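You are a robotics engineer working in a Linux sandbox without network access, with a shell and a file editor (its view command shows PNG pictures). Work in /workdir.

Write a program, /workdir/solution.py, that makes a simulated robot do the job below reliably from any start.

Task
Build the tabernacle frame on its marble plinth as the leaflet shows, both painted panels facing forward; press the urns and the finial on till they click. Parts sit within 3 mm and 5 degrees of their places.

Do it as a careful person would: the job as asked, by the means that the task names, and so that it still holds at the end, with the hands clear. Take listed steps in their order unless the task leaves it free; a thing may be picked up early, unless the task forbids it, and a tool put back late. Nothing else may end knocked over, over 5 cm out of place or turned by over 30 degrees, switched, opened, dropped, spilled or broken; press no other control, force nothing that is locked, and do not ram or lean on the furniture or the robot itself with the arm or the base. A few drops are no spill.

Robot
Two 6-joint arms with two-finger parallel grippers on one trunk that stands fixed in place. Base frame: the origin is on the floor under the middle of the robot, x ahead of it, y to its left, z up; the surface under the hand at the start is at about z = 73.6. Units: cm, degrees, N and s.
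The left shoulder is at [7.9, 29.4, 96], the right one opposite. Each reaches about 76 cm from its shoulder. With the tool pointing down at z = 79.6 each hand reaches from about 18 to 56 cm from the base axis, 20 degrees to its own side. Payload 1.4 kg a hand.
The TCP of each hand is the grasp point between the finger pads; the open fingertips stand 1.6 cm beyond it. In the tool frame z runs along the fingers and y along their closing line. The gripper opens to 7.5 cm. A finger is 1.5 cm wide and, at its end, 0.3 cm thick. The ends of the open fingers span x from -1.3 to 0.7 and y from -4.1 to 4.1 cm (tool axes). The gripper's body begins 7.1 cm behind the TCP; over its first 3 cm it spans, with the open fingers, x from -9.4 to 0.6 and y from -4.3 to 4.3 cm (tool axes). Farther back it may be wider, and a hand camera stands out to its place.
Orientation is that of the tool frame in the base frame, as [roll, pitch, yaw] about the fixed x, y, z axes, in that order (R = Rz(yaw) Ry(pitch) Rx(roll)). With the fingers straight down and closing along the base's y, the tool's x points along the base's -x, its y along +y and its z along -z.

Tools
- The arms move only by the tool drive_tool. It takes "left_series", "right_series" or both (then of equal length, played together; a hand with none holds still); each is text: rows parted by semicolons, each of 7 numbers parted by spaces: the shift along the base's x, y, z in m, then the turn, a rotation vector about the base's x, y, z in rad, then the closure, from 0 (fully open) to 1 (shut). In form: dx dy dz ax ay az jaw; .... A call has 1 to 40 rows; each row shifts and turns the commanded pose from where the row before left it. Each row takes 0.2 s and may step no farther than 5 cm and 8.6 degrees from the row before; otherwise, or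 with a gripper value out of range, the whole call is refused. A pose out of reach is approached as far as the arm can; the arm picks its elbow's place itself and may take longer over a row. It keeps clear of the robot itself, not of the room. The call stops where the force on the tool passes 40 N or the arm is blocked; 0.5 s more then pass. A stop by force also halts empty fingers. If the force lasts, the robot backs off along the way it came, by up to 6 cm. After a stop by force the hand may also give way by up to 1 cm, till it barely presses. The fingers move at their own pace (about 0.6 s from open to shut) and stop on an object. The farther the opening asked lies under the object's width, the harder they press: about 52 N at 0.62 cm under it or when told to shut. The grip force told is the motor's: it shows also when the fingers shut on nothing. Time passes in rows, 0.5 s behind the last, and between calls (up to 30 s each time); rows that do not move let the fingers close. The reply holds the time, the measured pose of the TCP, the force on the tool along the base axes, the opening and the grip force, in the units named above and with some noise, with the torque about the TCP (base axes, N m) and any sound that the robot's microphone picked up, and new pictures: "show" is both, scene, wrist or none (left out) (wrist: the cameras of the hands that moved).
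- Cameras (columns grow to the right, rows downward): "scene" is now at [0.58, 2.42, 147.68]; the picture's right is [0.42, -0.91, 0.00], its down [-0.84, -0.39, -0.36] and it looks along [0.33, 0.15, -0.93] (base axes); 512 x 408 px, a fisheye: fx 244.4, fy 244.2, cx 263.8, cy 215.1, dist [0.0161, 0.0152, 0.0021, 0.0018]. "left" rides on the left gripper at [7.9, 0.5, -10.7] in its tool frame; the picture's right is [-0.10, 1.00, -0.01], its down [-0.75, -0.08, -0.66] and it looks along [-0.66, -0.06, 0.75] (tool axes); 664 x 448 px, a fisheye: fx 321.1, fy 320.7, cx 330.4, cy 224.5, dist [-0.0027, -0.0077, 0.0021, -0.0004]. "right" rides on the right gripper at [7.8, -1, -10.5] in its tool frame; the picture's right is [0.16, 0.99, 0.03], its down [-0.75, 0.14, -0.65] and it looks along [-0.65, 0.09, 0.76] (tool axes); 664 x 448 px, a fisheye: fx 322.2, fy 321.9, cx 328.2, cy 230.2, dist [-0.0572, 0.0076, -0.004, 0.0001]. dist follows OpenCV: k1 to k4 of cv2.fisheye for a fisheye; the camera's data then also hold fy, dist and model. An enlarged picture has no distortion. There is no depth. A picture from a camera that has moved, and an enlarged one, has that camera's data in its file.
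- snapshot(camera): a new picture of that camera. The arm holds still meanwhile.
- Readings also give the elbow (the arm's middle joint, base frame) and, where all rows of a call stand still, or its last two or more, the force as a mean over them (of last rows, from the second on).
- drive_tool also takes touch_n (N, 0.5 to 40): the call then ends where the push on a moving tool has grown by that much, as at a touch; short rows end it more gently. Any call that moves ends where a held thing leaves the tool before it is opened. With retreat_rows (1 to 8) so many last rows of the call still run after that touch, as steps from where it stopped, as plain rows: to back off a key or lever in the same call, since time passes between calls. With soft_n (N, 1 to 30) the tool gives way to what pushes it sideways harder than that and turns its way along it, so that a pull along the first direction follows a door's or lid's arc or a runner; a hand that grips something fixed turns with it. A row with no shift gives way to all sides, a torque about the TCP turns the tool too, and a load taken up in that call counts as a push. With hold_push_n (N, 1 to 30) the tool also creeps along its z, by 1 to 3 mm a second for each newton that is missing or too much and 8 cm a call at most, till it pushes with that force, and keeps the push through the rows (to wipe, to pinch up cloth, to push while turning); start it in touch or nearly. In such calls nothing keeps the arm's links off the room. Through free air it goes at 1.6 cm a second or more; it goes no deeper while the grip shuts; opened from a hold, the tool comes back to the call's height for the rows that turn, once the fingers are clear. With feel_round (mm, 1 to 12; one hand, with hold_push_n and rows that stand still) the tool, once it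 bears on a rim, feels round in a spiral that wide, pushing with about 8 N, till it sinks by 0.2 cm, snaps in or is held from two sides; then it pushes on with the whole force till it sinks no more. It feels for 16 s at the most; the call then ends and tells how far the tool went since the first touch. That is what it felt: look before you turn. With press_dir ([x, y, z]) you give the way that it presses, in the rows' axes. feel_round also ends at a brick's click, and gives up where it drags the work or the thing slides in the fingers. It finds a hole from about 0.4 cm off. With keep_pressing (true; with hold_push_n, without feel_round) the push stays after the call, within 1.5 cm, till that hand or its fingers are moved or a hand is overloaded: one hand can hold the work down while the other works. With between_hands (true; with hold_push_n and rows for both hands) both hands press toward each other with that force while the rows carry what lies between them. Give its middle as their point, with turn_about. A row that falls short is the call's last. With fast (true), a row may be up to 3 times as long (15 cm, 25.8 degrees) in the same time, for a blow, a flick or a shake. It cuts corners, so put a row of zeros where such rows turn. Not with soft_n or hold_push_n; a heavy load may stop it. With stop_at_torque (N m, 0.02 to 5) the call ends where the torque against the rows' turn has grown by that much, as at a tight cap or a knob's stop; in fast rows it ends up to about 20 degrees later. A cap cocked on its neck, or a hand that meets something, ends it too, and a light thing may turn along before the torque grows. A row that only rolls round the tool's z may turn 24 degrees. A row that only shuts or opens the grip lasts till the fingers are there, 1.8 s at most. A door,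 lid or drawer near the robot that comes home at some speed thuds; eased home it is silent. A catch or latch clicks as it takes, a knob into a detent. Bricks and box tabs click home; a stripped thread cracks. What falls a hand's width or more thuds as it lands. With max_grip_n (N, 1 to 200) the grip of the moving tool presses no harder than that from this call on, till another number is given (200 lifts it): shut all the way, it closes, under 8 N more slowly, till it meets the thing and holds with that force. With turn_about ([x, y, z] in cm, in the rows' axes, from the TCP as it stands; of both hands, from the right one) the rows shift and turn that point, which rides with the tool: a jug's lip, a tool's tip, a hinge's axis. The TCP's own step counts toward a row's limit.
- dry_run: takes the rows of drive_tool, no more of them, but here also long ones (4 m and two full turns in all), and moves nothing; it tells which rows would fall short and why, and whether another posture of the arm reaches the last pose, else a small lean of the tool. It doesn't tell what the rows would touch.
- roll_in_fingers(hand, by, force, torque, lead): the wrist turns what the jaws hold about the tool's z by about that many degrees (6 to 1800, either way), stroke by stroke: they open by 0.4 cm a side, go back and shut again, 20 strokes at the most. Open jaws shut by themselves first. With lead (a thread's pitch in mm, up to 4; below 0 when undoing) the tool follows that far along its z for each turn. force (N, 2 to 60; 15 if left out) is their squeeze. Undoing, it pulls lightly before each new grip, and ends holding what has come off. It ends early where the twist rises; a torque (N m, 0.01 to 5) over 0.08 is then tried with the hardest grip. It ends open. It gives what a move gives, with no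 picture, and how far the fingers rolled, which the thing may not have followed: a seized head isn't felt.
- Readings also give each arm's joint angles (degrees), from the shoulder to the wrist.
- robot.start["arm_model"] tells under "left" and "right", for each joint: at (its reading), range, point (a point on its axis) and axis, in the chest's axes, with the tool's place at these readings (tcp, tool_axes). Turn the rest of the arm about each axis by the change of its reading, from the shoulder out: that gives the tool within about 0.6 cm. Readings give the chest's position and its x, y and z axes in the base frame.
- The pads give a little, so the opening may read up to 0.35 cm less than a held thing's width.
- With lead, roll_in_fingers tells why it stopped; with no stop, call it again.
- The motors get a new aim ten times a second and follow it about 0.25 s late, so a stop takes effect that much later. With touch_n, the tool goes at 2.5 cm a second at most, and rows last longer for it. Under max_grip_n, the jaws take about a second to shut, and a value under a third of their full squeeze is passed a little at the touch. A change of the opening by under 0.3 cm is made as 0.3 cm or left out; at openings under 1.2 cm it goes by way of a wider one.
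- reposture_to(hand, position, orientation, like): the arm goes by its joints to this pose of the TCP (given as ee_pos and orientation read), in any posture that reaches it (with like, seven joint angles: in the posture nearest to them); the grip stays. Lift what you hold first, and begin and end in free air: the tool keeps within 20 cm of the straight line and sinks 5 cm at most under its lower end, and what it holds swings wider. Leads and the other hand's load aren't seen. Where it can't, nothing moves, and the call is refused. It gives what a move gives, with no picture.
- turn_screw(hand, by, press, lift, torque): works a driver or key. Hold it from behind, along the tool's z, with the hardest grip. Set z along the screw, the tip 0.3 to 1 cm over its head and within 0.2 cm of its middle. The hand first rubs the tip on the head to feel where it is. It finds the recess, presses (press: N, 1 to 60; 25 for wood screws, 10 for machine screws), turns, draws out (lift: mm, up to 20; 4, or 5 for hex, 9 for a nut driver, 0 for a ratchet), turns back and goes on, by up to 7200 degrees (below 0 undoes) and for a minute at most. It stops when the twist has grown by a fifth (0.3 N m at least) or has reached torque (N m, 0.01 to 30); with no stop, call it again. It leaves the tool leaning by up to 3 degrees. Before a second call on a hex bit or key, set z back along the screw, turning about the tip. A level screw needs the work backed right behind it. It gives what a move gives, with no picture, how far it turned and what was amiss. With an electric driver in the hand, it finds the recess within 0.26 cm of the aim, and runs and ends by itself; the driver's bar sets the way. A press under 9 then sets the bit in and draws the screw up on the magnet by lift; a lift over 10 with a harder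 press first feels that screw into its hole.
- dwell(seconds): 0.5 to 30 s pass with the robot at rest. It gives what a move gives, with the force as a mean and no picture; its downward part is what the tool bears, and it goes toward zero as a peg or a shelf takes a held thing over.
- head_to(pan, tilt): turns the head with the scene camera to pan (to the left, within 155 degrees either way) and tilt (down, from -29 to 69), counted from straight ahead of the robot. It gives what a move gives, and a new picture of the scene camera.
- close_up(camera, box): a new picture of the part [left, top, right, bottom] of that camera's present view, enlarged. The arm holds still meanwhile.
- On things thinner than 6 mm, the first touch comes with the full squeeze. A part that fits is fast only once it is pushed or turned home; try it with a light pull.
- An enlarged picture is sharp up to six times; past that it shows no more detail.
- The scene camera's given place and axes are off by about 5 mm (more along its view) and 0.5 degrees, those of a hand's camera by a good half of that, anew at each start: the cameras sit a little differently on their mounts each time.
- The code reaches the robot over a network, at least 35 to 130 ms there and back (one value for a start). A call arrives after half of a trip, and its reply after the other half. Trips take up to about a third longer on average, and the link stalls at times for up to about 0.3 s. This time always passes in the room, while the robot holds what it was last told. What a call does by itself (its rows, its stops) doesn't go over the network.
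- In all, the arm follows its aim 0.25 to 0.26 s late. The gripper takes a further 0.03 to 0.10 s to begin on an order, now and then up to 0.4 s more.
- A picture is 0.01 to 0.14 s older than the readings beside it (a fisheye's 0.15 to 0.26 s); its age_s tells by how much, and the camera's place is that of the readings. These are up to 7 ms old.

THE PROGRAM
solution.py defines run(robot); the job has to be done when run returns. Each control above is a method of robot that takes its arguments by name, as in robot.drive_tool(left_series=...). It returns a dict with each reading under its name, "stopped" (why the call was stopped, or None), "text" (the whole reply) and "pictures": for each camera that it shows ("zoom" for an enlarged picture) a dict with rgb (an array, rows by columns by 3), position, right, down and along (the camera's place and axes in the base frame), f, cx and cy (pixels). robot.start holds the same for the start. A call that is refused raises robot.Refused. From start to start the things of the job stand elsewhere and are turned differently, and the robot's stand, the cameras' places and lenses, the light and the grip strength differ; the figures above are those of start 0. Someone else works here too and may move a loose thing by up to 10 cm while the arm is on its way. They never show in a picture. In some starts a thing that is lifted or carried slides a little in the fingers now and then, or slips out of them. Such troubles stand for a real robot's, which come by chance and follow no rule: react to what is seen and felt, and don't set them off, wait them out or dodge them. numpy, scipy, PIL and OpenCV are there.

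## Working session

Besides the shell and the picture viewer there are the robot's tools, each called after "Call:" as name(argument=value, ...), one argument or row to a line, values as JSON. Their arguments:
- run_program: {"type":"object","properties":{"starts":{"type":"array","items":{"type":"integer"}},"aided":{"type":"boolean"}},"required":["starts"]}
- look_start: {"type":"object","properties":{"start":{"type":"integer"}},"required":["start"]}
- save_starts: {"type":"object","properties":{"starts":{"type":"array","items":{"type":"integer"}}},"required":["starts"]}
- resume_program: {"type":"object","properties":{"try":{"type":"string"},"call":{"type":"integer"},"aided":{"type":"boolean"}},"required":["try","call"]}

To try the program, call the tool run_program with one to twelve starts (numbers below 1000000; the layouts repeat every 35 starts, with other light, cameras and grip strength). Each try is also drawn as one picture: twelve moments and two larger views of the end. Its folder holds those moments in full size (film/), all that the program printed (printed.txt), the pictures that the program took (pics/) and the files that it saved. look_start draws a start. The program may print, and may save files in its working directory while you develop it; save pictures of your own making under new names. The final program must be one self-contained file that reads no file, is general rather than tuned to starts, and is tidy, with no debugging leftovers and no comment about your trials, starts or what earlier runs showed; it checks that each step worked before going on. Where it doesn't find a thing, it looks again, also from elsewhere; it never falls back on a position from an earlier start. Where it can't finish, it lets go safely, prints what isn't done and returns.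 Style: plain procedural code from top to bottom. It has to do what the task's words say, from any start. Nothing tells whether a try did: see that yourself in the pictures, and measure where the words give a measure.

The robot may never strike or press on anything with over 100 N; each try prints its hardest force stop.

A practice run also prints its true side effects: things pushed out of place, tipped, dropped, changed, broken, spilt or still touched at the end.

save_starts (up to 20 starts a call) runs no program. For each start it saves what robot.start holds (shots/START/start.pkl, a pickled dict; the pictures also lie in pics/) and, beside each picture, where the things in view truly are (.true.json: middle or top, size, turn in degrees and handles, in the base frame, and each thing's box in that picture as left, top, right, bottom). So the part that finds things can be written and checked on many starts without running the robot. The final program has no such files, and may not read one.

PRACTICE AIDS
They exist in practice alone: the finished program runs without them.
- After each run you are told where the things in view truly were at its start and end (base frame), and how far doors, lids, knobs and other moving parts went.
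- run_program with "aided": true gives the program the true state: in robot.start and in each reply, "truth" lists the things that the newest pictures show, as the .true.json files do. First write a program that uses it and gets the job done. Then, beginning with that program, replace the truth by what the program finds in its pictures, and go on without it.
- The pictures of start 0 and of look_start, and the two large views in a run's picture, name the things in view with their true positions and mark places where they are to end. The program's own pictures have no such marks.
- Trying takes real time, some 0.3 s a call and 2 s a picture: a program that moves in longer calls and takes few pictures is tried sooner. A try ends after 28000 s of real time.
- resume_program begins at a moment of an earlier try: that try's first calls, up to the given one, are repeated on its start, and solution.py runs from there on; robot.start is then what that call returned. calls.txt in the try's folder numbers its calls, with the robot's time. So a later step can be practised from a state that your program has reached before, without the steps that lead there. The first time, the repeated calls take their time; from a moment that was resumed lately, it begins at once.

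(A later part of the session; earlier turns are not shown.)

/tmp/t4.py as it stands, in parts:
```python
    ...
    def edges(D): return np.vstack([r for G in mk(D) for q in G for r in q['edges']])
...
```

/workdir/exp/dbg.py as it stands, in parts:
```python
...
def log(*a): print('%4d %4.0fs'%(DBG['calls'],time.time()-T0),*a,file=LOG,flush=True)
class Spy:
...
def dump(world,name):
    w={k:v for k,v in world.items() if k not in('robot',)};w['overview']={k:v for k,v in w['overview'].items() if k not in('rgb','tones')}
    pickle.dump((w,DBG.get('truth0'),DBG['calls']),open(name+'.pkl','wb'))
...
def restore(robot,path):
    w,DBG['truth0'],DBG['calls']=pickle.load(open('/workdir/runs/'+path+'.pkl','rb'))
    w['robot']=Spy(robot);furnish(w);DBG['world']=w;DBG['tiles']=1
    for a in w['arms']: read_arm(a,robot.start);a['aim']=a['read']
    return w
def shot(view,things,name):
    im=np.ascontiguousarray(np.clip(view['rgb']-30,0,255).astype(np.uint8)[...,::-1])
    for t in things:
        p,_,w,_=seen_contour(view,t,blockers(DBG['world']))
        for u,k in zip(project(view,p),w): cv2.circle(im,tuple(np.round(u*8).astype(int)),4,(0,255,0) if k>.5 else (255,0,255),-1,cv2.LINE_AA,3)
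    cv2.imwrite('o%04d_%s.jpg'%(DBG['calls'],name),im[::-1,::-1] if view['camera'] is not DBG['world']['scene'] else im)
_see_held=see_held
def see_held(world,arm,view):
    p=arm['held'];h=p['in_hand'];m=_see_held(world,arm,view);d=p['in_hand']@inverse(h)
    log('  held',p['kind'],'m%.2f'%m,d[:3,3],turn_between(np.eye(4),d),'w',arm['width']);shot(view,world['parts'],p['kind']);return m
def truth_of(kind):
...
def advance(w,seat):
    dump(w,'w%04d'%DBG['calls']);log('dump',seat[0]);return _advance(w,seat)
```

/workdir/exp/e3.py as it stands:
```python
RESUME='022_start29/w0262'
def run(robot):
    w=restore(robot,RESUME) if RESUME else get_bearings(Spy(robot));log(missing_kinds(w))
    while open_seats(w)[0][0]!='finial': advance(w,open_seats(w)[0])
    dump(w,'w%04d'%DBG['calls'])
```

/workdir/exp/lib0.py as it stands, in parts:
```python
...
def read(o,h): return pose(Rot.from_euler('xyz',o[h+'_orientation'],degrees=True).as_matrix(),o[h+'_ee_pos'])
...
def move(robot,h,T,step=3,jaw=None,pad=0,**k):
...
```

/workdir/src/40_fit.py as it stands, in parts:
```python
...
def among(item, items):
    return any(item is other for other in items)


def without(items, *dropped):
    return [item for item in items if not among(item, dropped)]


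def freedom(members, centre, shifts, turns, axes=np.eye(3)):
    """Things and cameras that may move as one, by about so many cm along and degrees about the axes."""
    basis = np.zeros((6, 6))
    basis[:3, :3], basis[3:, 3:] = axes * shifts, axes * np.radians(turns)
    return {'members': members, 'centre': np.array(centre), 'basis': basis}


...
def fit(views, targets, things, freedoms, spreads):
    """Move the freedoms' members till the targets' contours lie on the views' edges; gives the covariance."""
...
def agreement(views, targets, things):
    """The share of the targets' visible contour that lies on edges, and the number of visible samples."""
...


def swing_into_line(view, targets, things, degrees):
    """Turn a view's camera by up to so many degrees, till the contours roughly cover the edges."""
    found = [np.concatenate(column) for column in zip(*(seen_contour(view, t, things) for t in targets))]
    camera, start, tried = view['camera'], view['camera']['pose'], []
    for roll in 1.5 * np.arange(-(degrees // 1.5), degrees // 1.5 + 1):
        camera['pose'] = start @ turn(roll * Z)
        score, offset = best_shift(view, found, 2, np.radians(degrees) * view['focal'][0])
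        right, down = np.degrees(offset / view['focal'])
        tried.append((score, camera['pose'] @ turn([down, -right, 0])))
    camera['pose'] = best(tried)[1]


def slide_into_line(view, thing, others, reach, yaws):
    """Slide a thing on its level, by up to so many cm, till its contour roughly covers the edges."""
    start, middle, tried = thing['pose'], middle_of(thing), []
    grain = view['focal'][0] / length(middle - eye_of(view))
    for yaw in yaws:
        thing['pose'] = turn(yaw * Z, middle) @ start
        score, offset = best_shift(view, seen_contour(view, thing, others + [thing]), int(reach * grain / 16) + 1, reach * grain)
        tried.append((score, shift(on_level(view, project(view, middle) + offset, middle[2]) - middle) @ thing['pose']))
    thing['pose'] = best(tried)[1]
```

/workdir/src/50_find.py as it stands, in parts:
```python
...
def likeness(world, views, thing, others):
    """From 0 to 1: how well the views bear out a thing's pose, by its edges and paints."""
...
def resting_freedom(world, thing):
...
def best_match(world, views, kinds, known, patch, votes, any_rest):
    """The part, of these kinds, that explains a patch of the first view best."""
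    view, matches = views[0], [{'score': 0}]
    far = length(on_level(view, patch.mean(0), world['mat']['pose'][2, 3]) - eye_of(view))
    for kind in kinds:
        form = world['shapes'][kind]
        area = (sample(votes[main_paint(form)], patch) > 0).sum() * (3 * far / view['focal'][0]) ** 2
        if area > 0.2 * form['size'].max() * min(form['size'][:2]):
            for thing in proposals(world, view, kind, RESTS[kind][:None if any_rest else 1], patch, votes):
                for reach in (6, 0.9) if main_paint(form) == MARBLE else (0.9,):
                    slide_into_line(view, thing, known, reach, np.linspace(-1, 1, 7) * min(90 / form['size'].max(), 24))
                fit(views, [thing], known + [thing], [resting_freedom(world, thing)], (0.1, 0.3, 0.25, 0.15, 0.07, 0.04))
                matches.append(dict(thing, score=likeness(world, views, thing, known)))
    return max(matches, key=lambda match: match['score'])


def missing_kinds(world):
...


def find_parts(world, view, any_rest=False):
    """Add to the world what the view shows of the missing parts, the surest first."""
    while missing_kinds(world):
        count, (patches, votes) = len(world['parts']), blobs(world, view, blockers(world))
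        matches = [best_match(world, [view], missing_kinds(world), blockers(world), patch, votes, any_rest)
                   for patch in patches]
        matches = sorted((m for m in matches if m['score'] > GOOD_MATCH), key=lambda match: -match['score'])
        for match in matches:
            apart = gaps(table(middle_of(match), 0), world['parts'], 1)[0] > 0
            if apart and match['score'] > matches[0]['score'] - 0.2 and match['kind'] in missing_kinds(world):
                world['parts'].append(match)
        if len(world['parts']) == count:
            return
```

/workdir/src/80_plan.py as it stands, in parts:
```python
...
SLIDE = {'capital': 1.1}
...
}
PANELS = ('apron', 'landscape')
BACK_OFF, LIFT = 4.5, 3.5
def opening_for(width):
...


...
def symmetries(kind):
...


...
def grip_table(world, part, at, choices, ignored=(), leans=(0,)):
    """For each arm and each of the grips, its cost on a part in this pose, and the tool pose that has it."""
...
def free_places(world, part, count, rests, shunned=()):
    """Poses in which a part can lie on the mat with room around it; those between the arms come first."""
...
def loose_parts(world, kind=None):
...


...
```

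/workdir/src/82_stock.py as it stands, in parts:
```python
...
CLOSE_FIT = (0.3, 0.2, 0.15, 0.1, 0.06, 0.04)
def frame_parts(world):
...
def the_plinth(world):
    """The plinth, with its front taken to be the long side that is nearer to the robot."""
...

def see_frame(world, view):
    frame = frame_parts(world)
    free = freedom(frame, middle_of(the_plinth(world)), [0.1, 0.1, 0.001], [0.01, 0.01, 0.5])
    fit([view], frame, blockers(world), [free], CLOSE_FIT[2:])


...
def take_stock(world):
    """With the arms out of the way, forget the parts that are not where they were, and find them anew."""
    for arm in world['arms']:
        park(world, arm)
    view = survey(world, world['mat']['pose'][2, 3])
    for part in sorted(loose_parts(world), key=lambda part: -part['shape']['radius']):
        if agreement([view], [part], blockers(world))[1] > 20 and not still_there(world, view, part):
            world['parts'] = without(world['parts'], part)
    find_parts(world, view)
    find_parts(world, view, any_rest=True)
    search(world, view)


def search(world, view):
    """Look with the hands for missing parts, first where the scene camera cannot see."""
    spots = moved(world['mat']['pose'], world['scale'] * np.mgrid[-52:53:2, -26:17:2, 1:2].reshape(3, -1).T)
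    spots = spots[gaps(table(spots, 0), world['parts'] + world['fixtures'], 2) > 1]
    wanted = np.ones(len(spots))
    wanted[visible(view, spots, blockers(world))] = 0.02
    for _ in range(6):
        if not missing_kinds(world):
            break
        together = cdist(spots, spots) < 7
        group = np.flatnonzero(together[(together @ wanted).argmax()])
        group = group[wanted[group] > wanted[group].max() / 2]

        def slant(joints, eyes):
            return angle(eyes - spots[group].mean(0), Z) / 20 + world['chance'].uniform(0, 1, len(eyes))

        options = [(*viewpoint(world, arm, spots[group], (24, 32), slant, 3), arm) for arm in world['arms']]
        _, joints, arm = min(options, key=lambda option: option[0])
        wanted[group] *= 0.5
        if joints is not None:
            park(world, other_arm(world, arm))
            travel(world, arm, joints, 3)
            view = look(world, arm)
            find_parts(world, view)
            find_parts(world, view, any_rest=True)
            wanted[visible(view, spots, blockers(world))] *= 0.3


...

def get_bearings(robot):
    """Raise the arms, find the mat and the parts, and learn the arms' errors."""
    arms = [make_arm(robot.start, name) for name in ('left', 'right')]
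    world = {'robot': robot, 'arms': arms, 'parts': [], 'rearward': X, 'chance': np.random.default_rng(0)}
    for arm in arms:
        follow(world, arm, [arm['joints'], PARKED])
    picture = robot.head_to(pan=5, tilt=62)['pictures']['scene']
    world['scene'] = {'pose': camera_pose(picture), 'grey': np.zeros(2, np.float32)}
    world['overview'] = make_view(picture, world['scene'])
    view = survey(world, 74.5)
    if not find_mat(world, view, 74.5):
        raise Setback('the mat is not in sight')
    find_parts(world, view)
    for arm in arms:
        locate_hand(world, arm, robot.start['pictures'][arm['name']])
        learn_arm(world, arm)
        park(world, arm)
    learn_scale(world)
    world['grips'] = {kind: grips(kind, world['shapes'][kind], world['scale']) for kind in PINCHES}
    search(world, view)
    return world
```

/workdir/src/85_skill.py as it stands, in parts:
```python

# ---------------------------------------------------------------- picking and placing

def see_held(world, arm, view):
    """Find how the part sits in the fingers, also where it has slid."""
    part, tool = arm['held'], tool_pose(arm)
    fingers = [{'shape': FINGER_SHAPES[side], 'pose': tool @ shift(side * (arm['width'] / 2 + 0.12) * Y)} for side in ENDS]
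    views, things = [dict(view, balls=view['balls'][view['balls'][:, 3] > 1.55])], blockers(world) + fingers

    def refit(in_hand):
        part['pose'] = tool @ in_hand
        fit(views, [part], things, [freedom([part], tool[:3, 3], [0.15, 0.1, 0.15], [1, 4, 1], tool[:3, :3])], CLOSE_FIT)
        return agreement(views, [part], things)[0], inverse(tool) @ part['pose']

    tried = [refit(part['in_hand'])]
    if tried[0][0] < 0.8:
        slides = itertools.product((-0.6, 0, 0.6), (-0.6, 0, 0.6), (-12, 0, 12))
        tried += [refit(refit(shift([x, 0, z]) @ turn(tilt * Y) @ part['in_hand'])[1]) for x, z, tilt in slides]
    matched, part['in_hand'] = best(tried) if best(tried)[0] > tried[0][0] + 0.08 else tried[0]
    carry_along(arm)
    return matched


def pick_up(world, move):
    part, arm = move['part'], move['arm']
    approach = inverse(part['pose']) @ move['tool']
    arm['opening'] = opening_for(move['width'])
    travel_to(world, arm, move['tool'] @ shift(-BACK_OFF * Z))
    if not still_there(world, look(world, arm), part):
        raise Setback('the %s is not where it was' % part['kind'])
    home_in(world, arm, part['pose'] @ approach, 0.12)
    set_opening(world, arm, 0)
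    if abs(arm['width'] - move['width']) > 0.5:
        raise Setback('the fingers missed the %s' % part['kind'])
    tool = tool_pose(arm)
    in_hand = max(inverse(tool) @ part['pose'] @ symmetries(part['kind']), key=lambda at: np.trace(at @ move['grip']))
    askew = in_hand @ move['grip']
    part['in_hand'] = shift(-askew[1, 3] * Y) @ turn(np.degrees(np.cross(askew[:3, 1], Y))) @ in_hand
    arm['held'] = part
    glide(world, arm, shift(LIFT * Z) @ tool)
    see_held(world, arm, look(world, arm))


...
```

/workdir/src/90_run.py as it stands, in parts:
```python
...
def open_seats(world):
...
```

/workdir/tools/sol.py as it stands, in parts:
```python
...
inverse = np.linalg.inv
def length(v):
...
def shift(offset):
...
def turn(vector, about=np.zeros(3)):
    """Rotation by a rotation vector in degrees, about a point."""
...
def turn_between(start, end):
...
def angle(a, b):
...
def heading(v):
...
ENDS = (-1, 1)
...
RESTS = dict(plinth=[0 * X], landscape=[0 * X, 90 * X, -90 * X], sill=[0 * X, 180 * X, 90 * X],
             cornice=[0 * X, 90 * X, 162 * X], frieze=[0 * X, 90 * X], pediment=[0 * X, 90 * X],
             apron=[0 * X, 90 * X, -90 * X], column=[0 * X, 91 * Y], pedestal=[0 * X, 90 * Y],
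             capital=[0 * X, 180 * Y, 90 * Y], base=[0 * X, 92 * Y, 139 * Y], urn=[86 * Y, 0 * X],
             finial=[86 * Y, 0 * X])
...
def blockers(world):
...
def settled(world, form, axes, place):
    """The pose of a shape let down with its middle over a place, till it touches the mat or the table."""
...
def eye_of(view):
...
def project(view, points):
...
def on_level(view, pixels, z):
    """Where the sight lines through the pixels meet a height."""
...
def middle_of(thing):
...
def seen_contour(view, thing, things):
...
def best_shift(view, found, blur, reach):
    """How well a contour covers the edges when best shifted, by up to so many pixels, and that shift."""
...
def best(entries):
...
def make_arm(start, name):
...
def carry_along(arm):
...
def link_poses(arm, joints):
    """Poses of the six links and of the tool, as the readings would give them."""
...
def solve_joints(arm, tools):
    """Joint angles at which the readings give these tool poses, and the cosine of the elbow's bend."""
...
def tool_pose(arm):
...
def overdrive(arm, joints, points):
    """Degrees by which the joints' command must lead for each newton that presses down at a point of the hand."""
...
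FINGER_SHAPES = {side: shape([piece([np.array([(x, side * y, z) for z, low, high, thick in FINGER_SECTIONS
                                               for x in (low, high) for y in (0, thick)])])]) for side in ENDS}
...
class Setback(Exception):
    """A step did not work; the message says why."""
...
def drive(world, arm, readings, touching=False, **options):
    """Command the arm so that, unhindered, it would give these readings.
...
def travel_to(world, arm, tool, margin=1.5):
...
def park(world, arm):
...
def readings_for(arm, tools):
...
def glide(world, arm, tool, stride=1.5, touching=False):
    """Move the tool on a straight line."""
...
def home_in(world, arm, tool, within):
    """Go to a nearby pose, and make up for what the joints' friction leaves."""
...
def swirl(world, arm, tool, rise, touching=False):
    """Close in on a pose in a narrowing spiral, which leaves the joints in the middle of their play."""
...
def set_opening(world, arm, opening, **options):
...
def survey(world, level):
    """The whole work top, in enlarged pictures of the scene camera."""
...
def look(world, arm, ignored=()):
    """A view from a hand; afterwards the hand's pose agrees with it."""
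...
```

View /workdir/v/a.png

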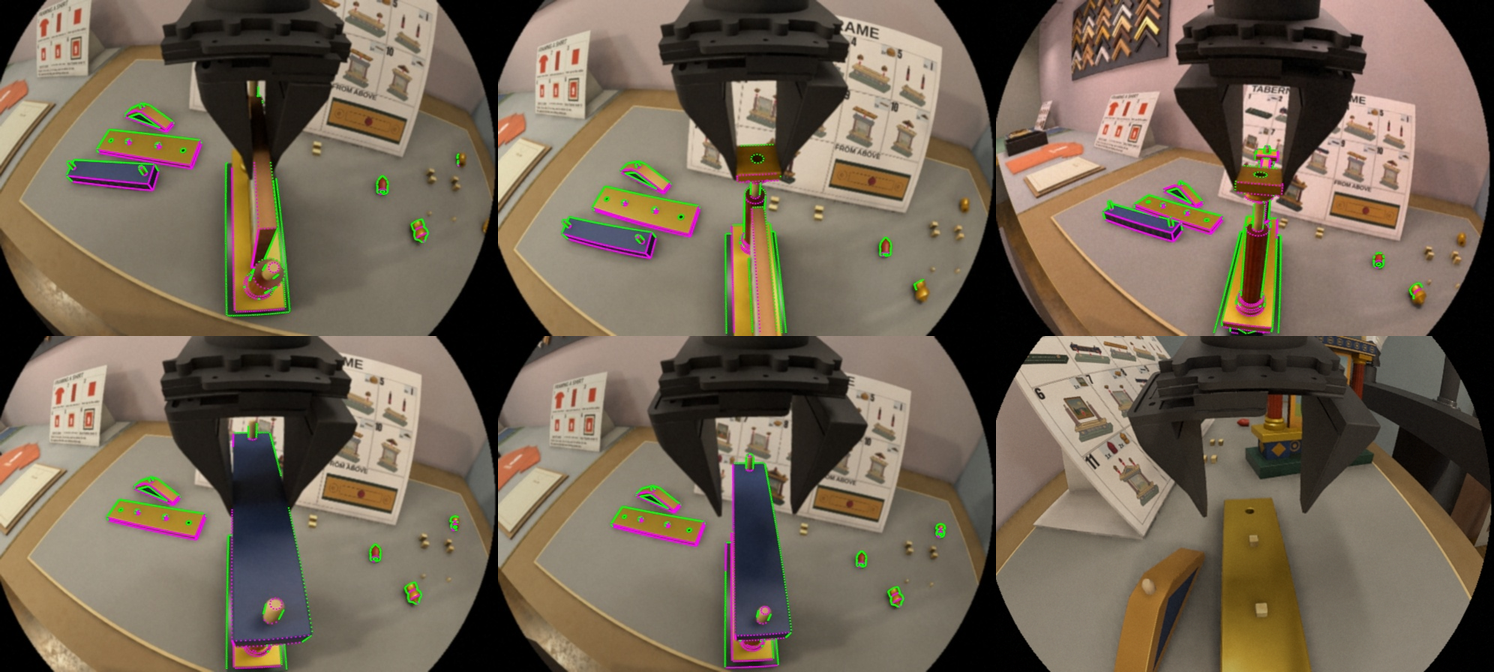

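```bash
cd /workdir
python - <<'EOF'
p='src/40_fit.py';s=open(p).read()
a=s.index('def slide_into_line(')
s=s[:a]+'''def group_contour(view, group, things):
    return [np.concatenate(column) for column in zip(*(seen_contour(view, thing, things) for thing in group))]


def slide_into_line(view, group, others, reach, yaws):
    """Slide things on their level, by up to so many cm, till their contours roughly cover the edges."""
    middle, tried = middle_of(group[0]), []
    pixels = reach * view['focal'][0] / length(middle - eye_of(view))
    for yaw in yaws:
        trial = [dict(thing, pose=turn(yaw * Z, middle) @ thing['pose']) for thing in group]
        score, offset = best_shift(view, group_contour(view, trial, others + trial), int(pixels / 16) + 1, pixels)
        place = on_level(view, project(view, middle) + offset, middle[2])
        tried.append((score, shift(place - middle) @ turn(yaw * Z, middle)))
    for thing in group:
        thing['pose'] = best(tried)[1] @ thing['pose']
'''
s=s.replace("[np.concatenate(column) for column in zip(*(seen_contour(view, t, things) for t in targets))]","group_contour(view, targets, things)")
open(p,'w').write(s)
p='src/50_find.py';s=open(p).read()
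s=s.replace("slide_into_line(view, thing, known","slide_into_line(view, [thing], known")
s=s.replace('''def find_parts(world, view, any_rest=False):
    """Add to the world what the view shows of the missing parts, the surest first."""
    while missing_kinds(world):''','''def find_parts(world, view):
    """Add to the world what the view shows of the missing parts, the surest and likeliest first."""
    any_rest = False
    while missing_kinds(world):''').replace('''        if len(world['parts']) == count:
            return
''','''        if len(world['parts']) == count:
            if any_rest:
                return
            any_rest = True
''')
open(p,'w').write(s)

p='src/82_stock.py';s=open(p).read()
a=s.index('def see_frame(');b=s.index('def search(')
s=s[:a]+'''def see_frame(world, view, spreads=CLOSE_FIT[2:]):
    """Refit what is built so far as one; tells whether the view bears it out."""
    frame = frame_parts(world)
    free = freedom(frame, middle_of(the_plinth(world)), [spreads[0], spreads[0], 0.001], [0.01, 0.01, 4 * spreads[0]])
    fit([view], frame, blockers(world), [free], spreads)
    matched, shown = agreement([view], frame, blockers(world))
    return matched > 0.5 or shown < 100


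def still_there(world, view, part):
    """Refit a loose part; tells whether the view bears it out."""
    fit([view], [part], blockers(world), [resting_freedom(world, part)], CLOSE_FIT)
    return likeness(world, [view], part, without(blockers(world), part)) > 0.4


def forget_gone(world, view, parts):
    """Forget those of the parts that a view shows not to be there; tells whether there were any."""
    count = len(world['parts'])
    for part in sorted(parts, key=lambda part: length(middle_of(part) - eye_of(view))):
        matched, shown = agreement([view], [part], blockers(world))
        if shown > 25 and matched < 0.55 and not still_there(world, view, part):
            world['parts'] = without(world['parts'], part)
    return len(world['parts']) < count


def take_stock(world):
    """With the arms out of the way, forget the parts that are not where they were, and find them anew."""
    for arm in world['arms']:
        park(world, arm)
    view = survey(world, world['mat']['pose'][2, 3])
    frame = sorted(frame_parts(world), key=lambda part: part['seat'][2])
    if frame and not see_frame(world, view, CLOSE_FIT):
        for reach, yaws in ((12, range(-90, 90, 4)), (2, range(-4, 5))):
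            slide_into_line(view, frame, without(blockers(world), *frame), reach, yaws)
        see_frame(world, view, CLOSE_FIT)
    forget_gone(world, view, world['parts'])
    find_parts(world, view)
    search(world, view)


'''+s[b:]
s=s.replace("            find_parts(world, view, any_rest=True)\n","")
s=s.replace('''def get_bearings(robot):
    """Raise the arms, find the mat and the parts, and learn the arms' errors."""
    arms = [make_arm(robot.start, name) for name in ('left', 'right')]
    world = {'robot': robot, 'arms': arms, 'parts': [], 'rearward': X, 'chance': np.random.default_rng(0)}
''','''def get_bearings(world):
    """Raise the arms, find the mat and the parts, and learn the arms' errors."""
    robot, arms = world['robot'], world['arms']
''').replace("    search(world, view)\n    return world\n","    search(world, view)\n")
open(p,'w').write(s)

p='src/80_plan.py';s=open(p).read()
s=s.replace("PANELS = ('apron', 'landscape')","PANELS, PRESSED = ('apron', 'landscape'), ('urn', 'finial')")
open(p,'w').write(s)

open('src/85_skill.py','w').write('''
# ---------------------------------------------------------------- picking and placing

def see_held(world, arm, view, gain=0.04):
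    """Find how the part sits in the fingers; a new pose counts where it fits the view better by that gain."""
    part, tool = arm['held'], tool_pose(arm)
    fingers = [{'shape': FINGER_SHAPES[side], 'pose': tool @ shift(side * (arm['width'] / 2 + 0.12) * Y)}
               for side in ENDS]
    views, things = [dict(view, balls=view['balls'][view['balls'][:, 3] > 1.55])], blockers(world) + fingers

    def refit(in_hand, handicap):
        part['pose'] = tool @ in_hand
        fit(views, [part], things, [freedom([part], tool[:3, 3], [0.15, 0.1, 0.15], [1, 3, 1], tool[:3, :3])], CLOSE_FIT)
        return agreement(views, [part], things)[0] - handicap, inverse(tool) @ part['pose']

    tried = [(agreement(views, [part], things)[0], part['in_hand']), refit(part['in_hand'], gain)]
    if best(tried)[0] < 0.8:
        slides = itertools.product((-0.6, 0, 0.6), (-0.6, 0, 0.6, 1.2), (-12, 0, 12))
        tried += [refit(shift([x, 0, z]) @ turn(tilt * Y) @ part['in_hand'], gain + 0.08) for x, z, tilt in slides]
    matched, part['in_hand'] = best(tried)
    carry_along(arm)
    if matched < 0.55 or arm['width'] < 0.3:
        raise Setback('the %s has slipped' % part['kind'])
    return matched


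def pick_up(world, move):
    """Take a part and lift it; tells whether things still lay as the move was planned for."""
    part, arm = move['part'], move['arm']
    approach = inverse(part['pose']) @ move['tool']
    arm['opening'] = opening_for(move['width'])
    travel_to(world, arm, move['tool'] @ shift(-BACK_OFF * Z))
    view = look(world, arm)
    near = [other for other in loose_parts(world) if length(middle_of(other) - eye_of(view)) < 30]
    if not still_there(world, view, part):
        world['parts'] = without(world['parts'], part)
    if forget_gone(world, view, without(near, part)) or not among(part, world['parts']):
        find_parts(world, view)
        return False
    home_in(world, arm, part['pose'] @ approach, 0.12)
    set_opening(world, arm, 0)
    if abs(arm['width'] + 0.15 - move['width']) > 0.45:
        raise Setback('the fingers missed the %s' % part['kind'])
    tool = tool_pose(arm)
    in_hand = max(inverse(tool) @ part['pose'] @ symmetries(part['kind']), key=lambda at: np.trace(at @ move['grip']))
    askew = in_hand @ move['grip']
    part['in_hand'] = shift(-askew[1, 3] * Y) @ turn(np.degrees(np.cross(askew[:3, 1], Y))) @ in_hand
    arm['held'] = part
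    glide(world, arm, shift(LIFT * Z) @ tool)
    see_held(world, arm, look(world, arm), -0.05)
    return True


def lower(world, arm, goal, depth):
    """Let the held part straight down, shaking it where it catches; gives the height at which it stays."""
    part = arm['held']
    height = (part['pose'] - goal)[2, 3]
    tool, lowest = shift(-height * Z) @ tool_pose(arm), 0 if part['kind'] in SLIDE else -0.4
    for _ in range(8):
        aim, before = max(min(height, depth) - 0.8, lowest), min(height, depth - 0.2)
        glide(world, arm, shift(aim * Z) @ tool, 0.4, touching=True)
        log('    low %.2f'%aim, (part['pose'] - goal)[:3, 3], turn_between(goal, part['pose']).round(1), arm['force'].round())
        if max(aim + 0.35, 0.2) < (part['pose'] - goal)[2, 3] < depth - 0.15:
            swirl(world, arm, shift(aim * Z) @ tool, 0, touching=True)
            log('    wig     ', (part['pose'] - goal)[:3, 3], turn_between(goal, part['pose']).round(1), arm['force'].round())
        height = (part['pose'] - goal)[2, 3]
        if aim == lowest or height > before - 0.15:
            break
    return height


def press_home(world, arm, goal):
    """Push the held part straight down, harder and harder till it clicks; tells whether it did."""
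    part, tool, clicked = arm['held'], tool_pose(arm), False

    def push(*newtons):
        joints = solve_joints(arm, readings_for(arm, [shift((tool_pose(arm) - tool)[2, 3] * Z) @ tool])[0])[0]
        lead = overdrive(arm, joints, part['pose'][:3, 3])
        return drive(world, arm, link_poses(arm, joints + np.outer(newtons, lead))[-1], touching=True)

    for force in range(6, 37, 3):
        reply = push(force - 2, force - 1, force, force, force)
        log('    press', force, (part['pose'] - goal)[:3, 3], turn_between(goal, part['pose']).round(1), arm['force'].round(1))
        clicked = 'click' in reply['text']
        if clicked:
            break
    push(*np.linspace(force, 1, 8))
    return clicked


def let_go(world, arm):
    glide(world, arm, tool_pose(arm))
    arm['held'] = None
    set_opening(world, arm, opening_for(arm['width']))
    glide(world, arm, tool_pose(arm) @ shift(-BACK_OFF * Z))


def set_down(world, arm, place):
    """Put the held part on the mat."""
    part = arm['held']
    travel_to(world, arm, shift(LIFT * Z) @ place @ inverse(part['in_hand']))
    see_held(world, arm, look(world, arm))
    glide(world, arm, shift(0.5 * Z) @ place @ inverse(part['in_hand']))
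    glide(world, arm, shift(-0.35 * Z) @ place @ inverse(part['in_hand']), 0.4, touching=True)
    let_go(world, arm)
    part['pose'] = settled(world, part['shape'], place[:3, :3], middle_of(part))
    if not still_there(world, look(world, arm, [part]), part):
        raise Setback('the %s did not stay where it was put' % part['kind'])


def seat_part(world, arm, place, seat):
    """Line the held part up over its seat and let it down; where it meets the rim, try a little aside."""
    part, plinth = arm['held'], the_plinth(world)
    on_plinth, slide = inverse(plinth['pose']) @ place, SLIDE.get(part['kind'], 0)
    depth = seat[3] * world['scale'] - slide
    clear_of_apron = 0.7 * np.sign(seat[1]) * plinth['pose'][:3, 0] * (part['kind'] == 'pedestal')

    def tool_for(offset):
        return shift(offset) @ plinth['pose'] @ on_plinth @ inverse(part['in_hand'])

    def see_both():
        view = look(world, arm)
        see_held(world, arm, view)
        if not see_frame(world, view):
            raise Setback('the frame is not where it was')

    travel_to(world, arm, tool_for(LIFT * Z + clear_of_apron))
    see_both()
    glide(world, arm, tool_for((depth + 1.2) * Z + clear_of_apron))
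    sight = heading((part['pose'] - tool_pose(arm) @ arm['mount'])[:3, 3])
    for aside in [0 * X] + [0.22 * turn((sight + yaw) * Z)[:3, 0] for yaw in (0, 180, 60, 240, 300, 120)]:
        hover = aside + (depth + 0.45) * Z
        for _ in range(4):
            swirl(world, arm, tool_for(hover), 0.8)
            see_both()
            goal = plinth['pose'] @ on_plinth
            miss = (part['pose'] - goal)[:3, 3] - hover
            log('    hov', aside, miss, turn_between(goal, part['pose']).round(1))
            if length(miss[:2]) + abs(turn_between(goal, part['pose'])[2]) * part['shape']['size'][0] / 200 < 0.1:
                break
        height = lower(world, arm, goal, depth)
        if height < depth - 0.25 and press_home(world, arm, goal) if part['kind'] in PRESSED else height < 0.25:
            break
        glide(world, arm, tool_for(hover), 0.5, touching=True)
    else:
        raise Setback('the %s does not go onto its seat' % part['kind'])
    let_go(world, arm)
    home = part['pose'] = shift(-slide * Z) @ goal
    view = look(world, arm, [part])
    log('   home', '%.2f %d'%agreement([view], [part], blockers(world)))
    there = still_there(world, view, part)
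    log('   seen', there, '%.2f %d'%agreement([view], [part], blockers(world)), middle_of(part) - middle_of(dict(part, pose=home)), turn_between(home, part['pose']))
    shot(view, world['parts'], 'after')
    part['pose'], part['seat'] = home, seat


def put_away(world, arm):
    """Put the held part down wherever its present grip allows."""
    part, side = arm['held'], int(arm is world['arms'][1])
    grip = [inverse(part['in_hand'])[None], np.array([arm['width']]), None]
    for rest in RESTS[part['kind']]:
        tables = [grip_table(world, part, at, grip) for at in free_places(world, part, 5, [rest])]
        worth, tool = best([(-np.inf, None)] + [(-costs[side, 0], tools[side, 0]) for costs, tools in tables])
        if np.isfinite(worth):
            return set_down(world, arm, tool @ part['in_hand'])
    raise Setback('there is no room to put the %s down' % part['kind'])
''')

p='src/90_run.py';s=open(p).read()
a=s.index("    pick_up(world, move)")
s=s[:a]+'''    count = len(world['parts'])
    if not pick_up(world, move):
        if len(world['parts']) < count:
            raise Setback('a part is not where it was')
    elif move['final']:
        seat_part(world, move['arm'], move['place'], seat)
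    else:
        set_down(world, move['arm'], move['place'])


def free_hands(world):
    """Put down what a hand still holds, and open and raise a hand that has shut on something else or on nothing."""
    for arm in world['arms']:
        if arm['opening'] == 0:
            set_opening(world, arm, 0)
            if arm['held'] and arm['width'] > 0.3:
                glide(world, arm, shift(2 * Z) @ tool_pose(arm))
                put_away(world, arm)
            else:
                world['parts'] = without(world['parts'], arm['held'])
                let_go(world, arm)


def build(world):
    """Fill the seats in the leaflet's order; after a setback, see how things stand and go on from there."""
    setbacks, unsure = 0, False
    for _ in range(120):
        try:
            if unsure:
                free_hands(world)
                take_stock(world)
            if not open_seats(world):
                return
            advance(world, open_seats(world)[0])
            unsure = not open_seats(world)
        except Setback as why:
            print('Setback:', why)
            setbacks, unsure = setbacks + 1, True
            if setbacks > 3:
                return
'''
open(p,'w').write(s)

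p='exp/dbg.py';s=open(p).read()
s=s.replace('''def see_held(world,arm,view):
    p=arm['held'];h=p['in_hand'];m=_see_held(world,arm,view);d=p['in_hand']@inverse(h)
    log('  held',p['kind'],'m%.2f'%m,d[:3,3],turn_between(np.eye(4),d),'w',arm['width']);shot(view,world['parts'],p['kind']);return m''',
'''def see_held(world,arm,view,*a):
    p=arm['held'];h=p['in_hand'];m=-1
    try: m=_see_held(world,arm,view,*a)
    finally: d=p['in_hand']@inverse(h);log('  held',p['kind'],'m%.2f'%m,d[:3,3],turn_between(np.eye(4),d),'w',arm['width']);shot(view,world['parts'],p['kind'])
    return m''')
s+='''import builtins
def print(*a,**k):
    if 'file' not in k: log('>>',*a)
    else: builtins.print(*a,**k)
_find_parts=find_parts
def find_parts(w,view):
    n=len(w['parts']);m=missing_kinds(w);_find_parts(w,view)
    log('  find',m if len(m)<6 else len(m),[(p['kind'],round(float(p['score']),2),round(angle(p['pose'][:3,2],Z))) for p in w['parts'][n:]][-6:],'missing',missing_kinds(w));shot(view,w['parts'],'find')
'''
open(p,'w').write(s)
open('exp/e3.py','w').write('''RESUME='023_start29/w0410'
def run(robot):
    if RESUME: w=restore(robot,RESUME)
    else:
        w={'robot':Spy(robot),'arms':[make_arm(robot.start,n) for n in('left','right')],'parts':[],'rearward':X,'chance':np.random.default_rng(0)};DBG['world']=w
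        get_bearings(w)
    build(w);log('open',open_seats(w))
    dump(w,'w%04d'%DBG['calls'])
''')
EOF
python tools/build.py exp/dbg.py exp/e3.py
```

```text
(no output)
```

Call:
resume_program(
  try="023_start29",
  call=410,
)

```text
start 29: the program ran to its end; ended at 1074 s after 100 calls; force stops 0; side effects: tb crest is still touched; picture: runs/024_start29/film.png
truly, at the start (base frame, cm): marble plinth middle [37.8, 16.1, 75.7], turned -162.0 degrees; blue pedestal middle [25.6, -29.0, 76.6], turned -89.0 degrees; column base middle [33.0, -16.6, 75.4], turned 32.0 degrees; red column middle [47.5, -11.6, 79.7], turned 105.0 degrees; column capital middle [45.5, -30.0, 75.0], turned 133.0 degrees; blue pedestal middle [39.7, -19.5, 76.6], turned -45.0 degrees; column base middle [28.5, 1.6, 75.4], turned -39.0 degrees; red column middle [44.5, -18.3, 79.7], turned -5.0 degrees; column capital middle [47.8, -34.3, 75.0], turned 159.0 degrees; blue apron panel middle [54.2, 13.2, 75.9], turned 89.0 degrees; gilt sill middle [28.5, 43.7, 74.8], turned -103.0 degrees; landscape panel middle [53.5, -16.8, 80.4], turned -22.0 degrees; blue frieze middle [39.8, 41.5, 76.1], turned 102.0 degrees; gilt cornice middle [47.1, 38.2, 75.1], turned 95.0 degrees; gilt pediment middle [53.6, 41.6, 76.3], turned 81.0 degrees; gilt urn middle [42.5, -9.2, 75.3], turned 17.0 degrees
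truly, at the end (base frame, cm): marble plinth middle [37.8, 16.1, 75.7], turned -162.0 degrees; blue pedestal middle [44.5, 18.3, 78.4], turned 18.0 degrees; column base middle [40.0, 5.2, 75.2], turned 0.0 degrees; red column middle [46.0, 11.5, 78.0], turned -79.0 degrees; column capital middle [46.0, 8.3, 75.8], turned 90.0 degrees; blue pedestal middle [31.1, 13.9, 78.4], turned 18.0 degrees; red column middle [30.2, 4.4, 75.4], turned -12.0 degrees; column capital middle [29.4, 0.6, 75.6], turned 170.0 degrees; blue apron panel middle [37.8, 16.1, 77.2], turned -162.0 degrees; gilt sill middle [37.8, 16.1, 79.5], turned -162.0 degrees; landscape panel middle [38.0, 15.3, 85.4], turned -162.0 degrees; blue frieze middle [39.9, 1.4, 76.2], turned -165.0 degrees; gilt cornice middle [39.9, 1.4, 77.6], turned -165.0 degrees; gilt pediment middle [31.2, -1.9, 80.3], turned -36.0 degrees; gilt urn middle [42.4, -9.0, 75.3], turned 90.0 degrees; gilt urn middle [61.5, -26.3, 75.3], turned 159.0 degrees
```

```bash
cd /workdir && grep -v -e look -e held runs/024_start29/log.txt | cut -c1-150 | head -120
```

```text
 410  268s dump cornice
 410  268s == cornice 12 left True w5.3 tilt 20 20
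 425  290s     hov [0. 0. 0.] [-0.28 -0.22  0.18] [-0.3  0.  -0.1]
 427  294s     hov [0. 0. 0.] [ 0.01  0.   -0.  ] [-0.2 -0.1 -0.1]
 428  300s     low 0.99 [ 0.05 -0.03  1.12] [-0.3 -0.3 -0.1] [ 2. -1.  2.]
 429  310s     low 0.32 [0.06 0.01 0.46] [-0.3 -0.3 -0.1] [ 2. -1.  1.]
 430  318s     low -0.34 [ 0.07  0.05 -0.06] [-0.2 -0.3 -0.1] [ 1. -1.  2.]
 431  323s     low -0.40 [ 0.04  0.03 -0.09] [-0.2 -0.3 -0.1] [ 2. -1.  3.]
 435  333s    home 0.94 224
 435  333s    seen True 0.94 224 [ 0.05 -0.01 -0.07] [-0.23  0.16 -0.  ]
 435  333s dump pediment
 435  333s == pediment 9 left True w2.3 tilt 20 20
 450  355s     hov [0. 0. 0.] [-0.23 -0.16  0.06] [ 0.1 -0.4 -0.4]
 452  359s     hov [0. 0. 0.] [ 0.08  0.13 -0.02] [ 0.4  0.1 -0.2]
 454  363s     hov [0. 0. 0.] [-0.07 -0.07  0.  ] [-0.1 -0.   0.1]
 456  367s     hov [0. 0. 0.] [-0.03  0.03 -0.06] [-0.   0.2  0.2]
 457  374s     low -0.05 [ 0.12 -0.07  0.14] [-0.2 -0.3  0.1] [ 3. -1.  3.]
 458  380s     low -0.40 [ 0.14 -0.02  0.14] [-0.1 -0.4  0.1] [ 3. -2.  5.]
 462  390s    home 0.92 96
 462  390s    seen True 0.96 100 [ 0.02 -0.02  0.03] [-0.35 -0.91 -0.16]
 462  390s dump finial
 463  392s == finial 15 right True w1.9 tilt 14 100
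 478  412s     hov [0. 0. 0.] [-0.43  0.14 -0.17] [-0.3  0.   0.1]
 480  416s     hov [0. 0. 0.] [-0.01 -0.14 -0.23] [-0.2  0.2 -0.1]
 482  419s     hov [0. 0. 0.] [0.06 0.01 0.12] [ 0.2 -0.2 -0. ]
 483  426s     low 0.05 [0.17 0.04 0.88] [ 1.3 -1.  -0.1] [-0. -0.  2.]
 486  438s     hov [0.09 0.2  0.  ] [-0.07  0.03  0.08] [-0.2 -0.2  0.3]
 487  444s     low 0.05 [-0.03  0.33  0.85] [ 1.1 -1.2  0.3] [-1. -1.  3.]
 490  456s     hov [-0.09 -0.2   0.  ] [ 0.03 -0.04 -0.09] [-0.2  0.2  0.1]
 491  462s     low 0.05 [ 0.02 -0.16  0.61] [ 0.7 -0.4  0.1] [-1. -1.  2.]
 492  479s     wig      [ 0.   -0.22  0.15] [ 0.4 -0.1 -0. ] [1. 0. 0.]
 493  485s     low -0.40 [-0.03 -0.18  0.13] [ 0.7 -0.4 -0. ] [-1. -1.  2.]
 494  491s     press 6 [-0.15 -0.13 -0.19] [ 0.7 -0.3  0.3] [-0.7 -0.6  8.2]
 495  497s     press 9 [-0.16 -0.15 -0.5 ] [ 0.7 -0.5  0.3] [-0.4 -0.6 10.6]
 496  502s    ! None ['heard: snap']
 496  502s     press 12 [-0.15 -0.15 -0.76] [ 1.2 -1.   0.3] [-0.3  0.1 12.5]
 497  508s     press 15 [-0.28 -0.1  -1.12] [ 0.8 -0.7  0.6] [-1.2 -1.2 16.7]
 498  514s    ! stopped in row 5 (right hand): the arm was blocked; the commanded pose is now the measured one ['stops so far: 1', 'stopped in row 5 (
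 498  514s >> Setback: the right arm was stopped: stopped in row 5 (right hand): the arm was blocked; the commanded pose is now the measured one
 499  517s    ! None ['stops so far: 1']
 500  524s    ! None ['stops so far: 1']
 501  541s    ! None ['heard: thud, thud, thud', 'stops so far: 1']
 502  542s >> Setback: the finial has slipped
 503  543s    ! None ['stops so far: 1']
 504  544s    ! None ['stops so far: 1']
 505  549s    ! None ['stops so far: 1']
 506  550s >> Setback: the finial has slipped
 507  553s    ! None ['stops so far: 1']
 508  556s    ! None ['stops so far: 1']
 509  558s    ! None ['stops so far: 1']
 510  560s >> Setback: the finial has slipped
 510  560s open [('finial', 0, 25.4, 0.9), ('urn', -8.3, 21.8, 0.9), ('urn', 8.3, 21.8, 0.9)]
```

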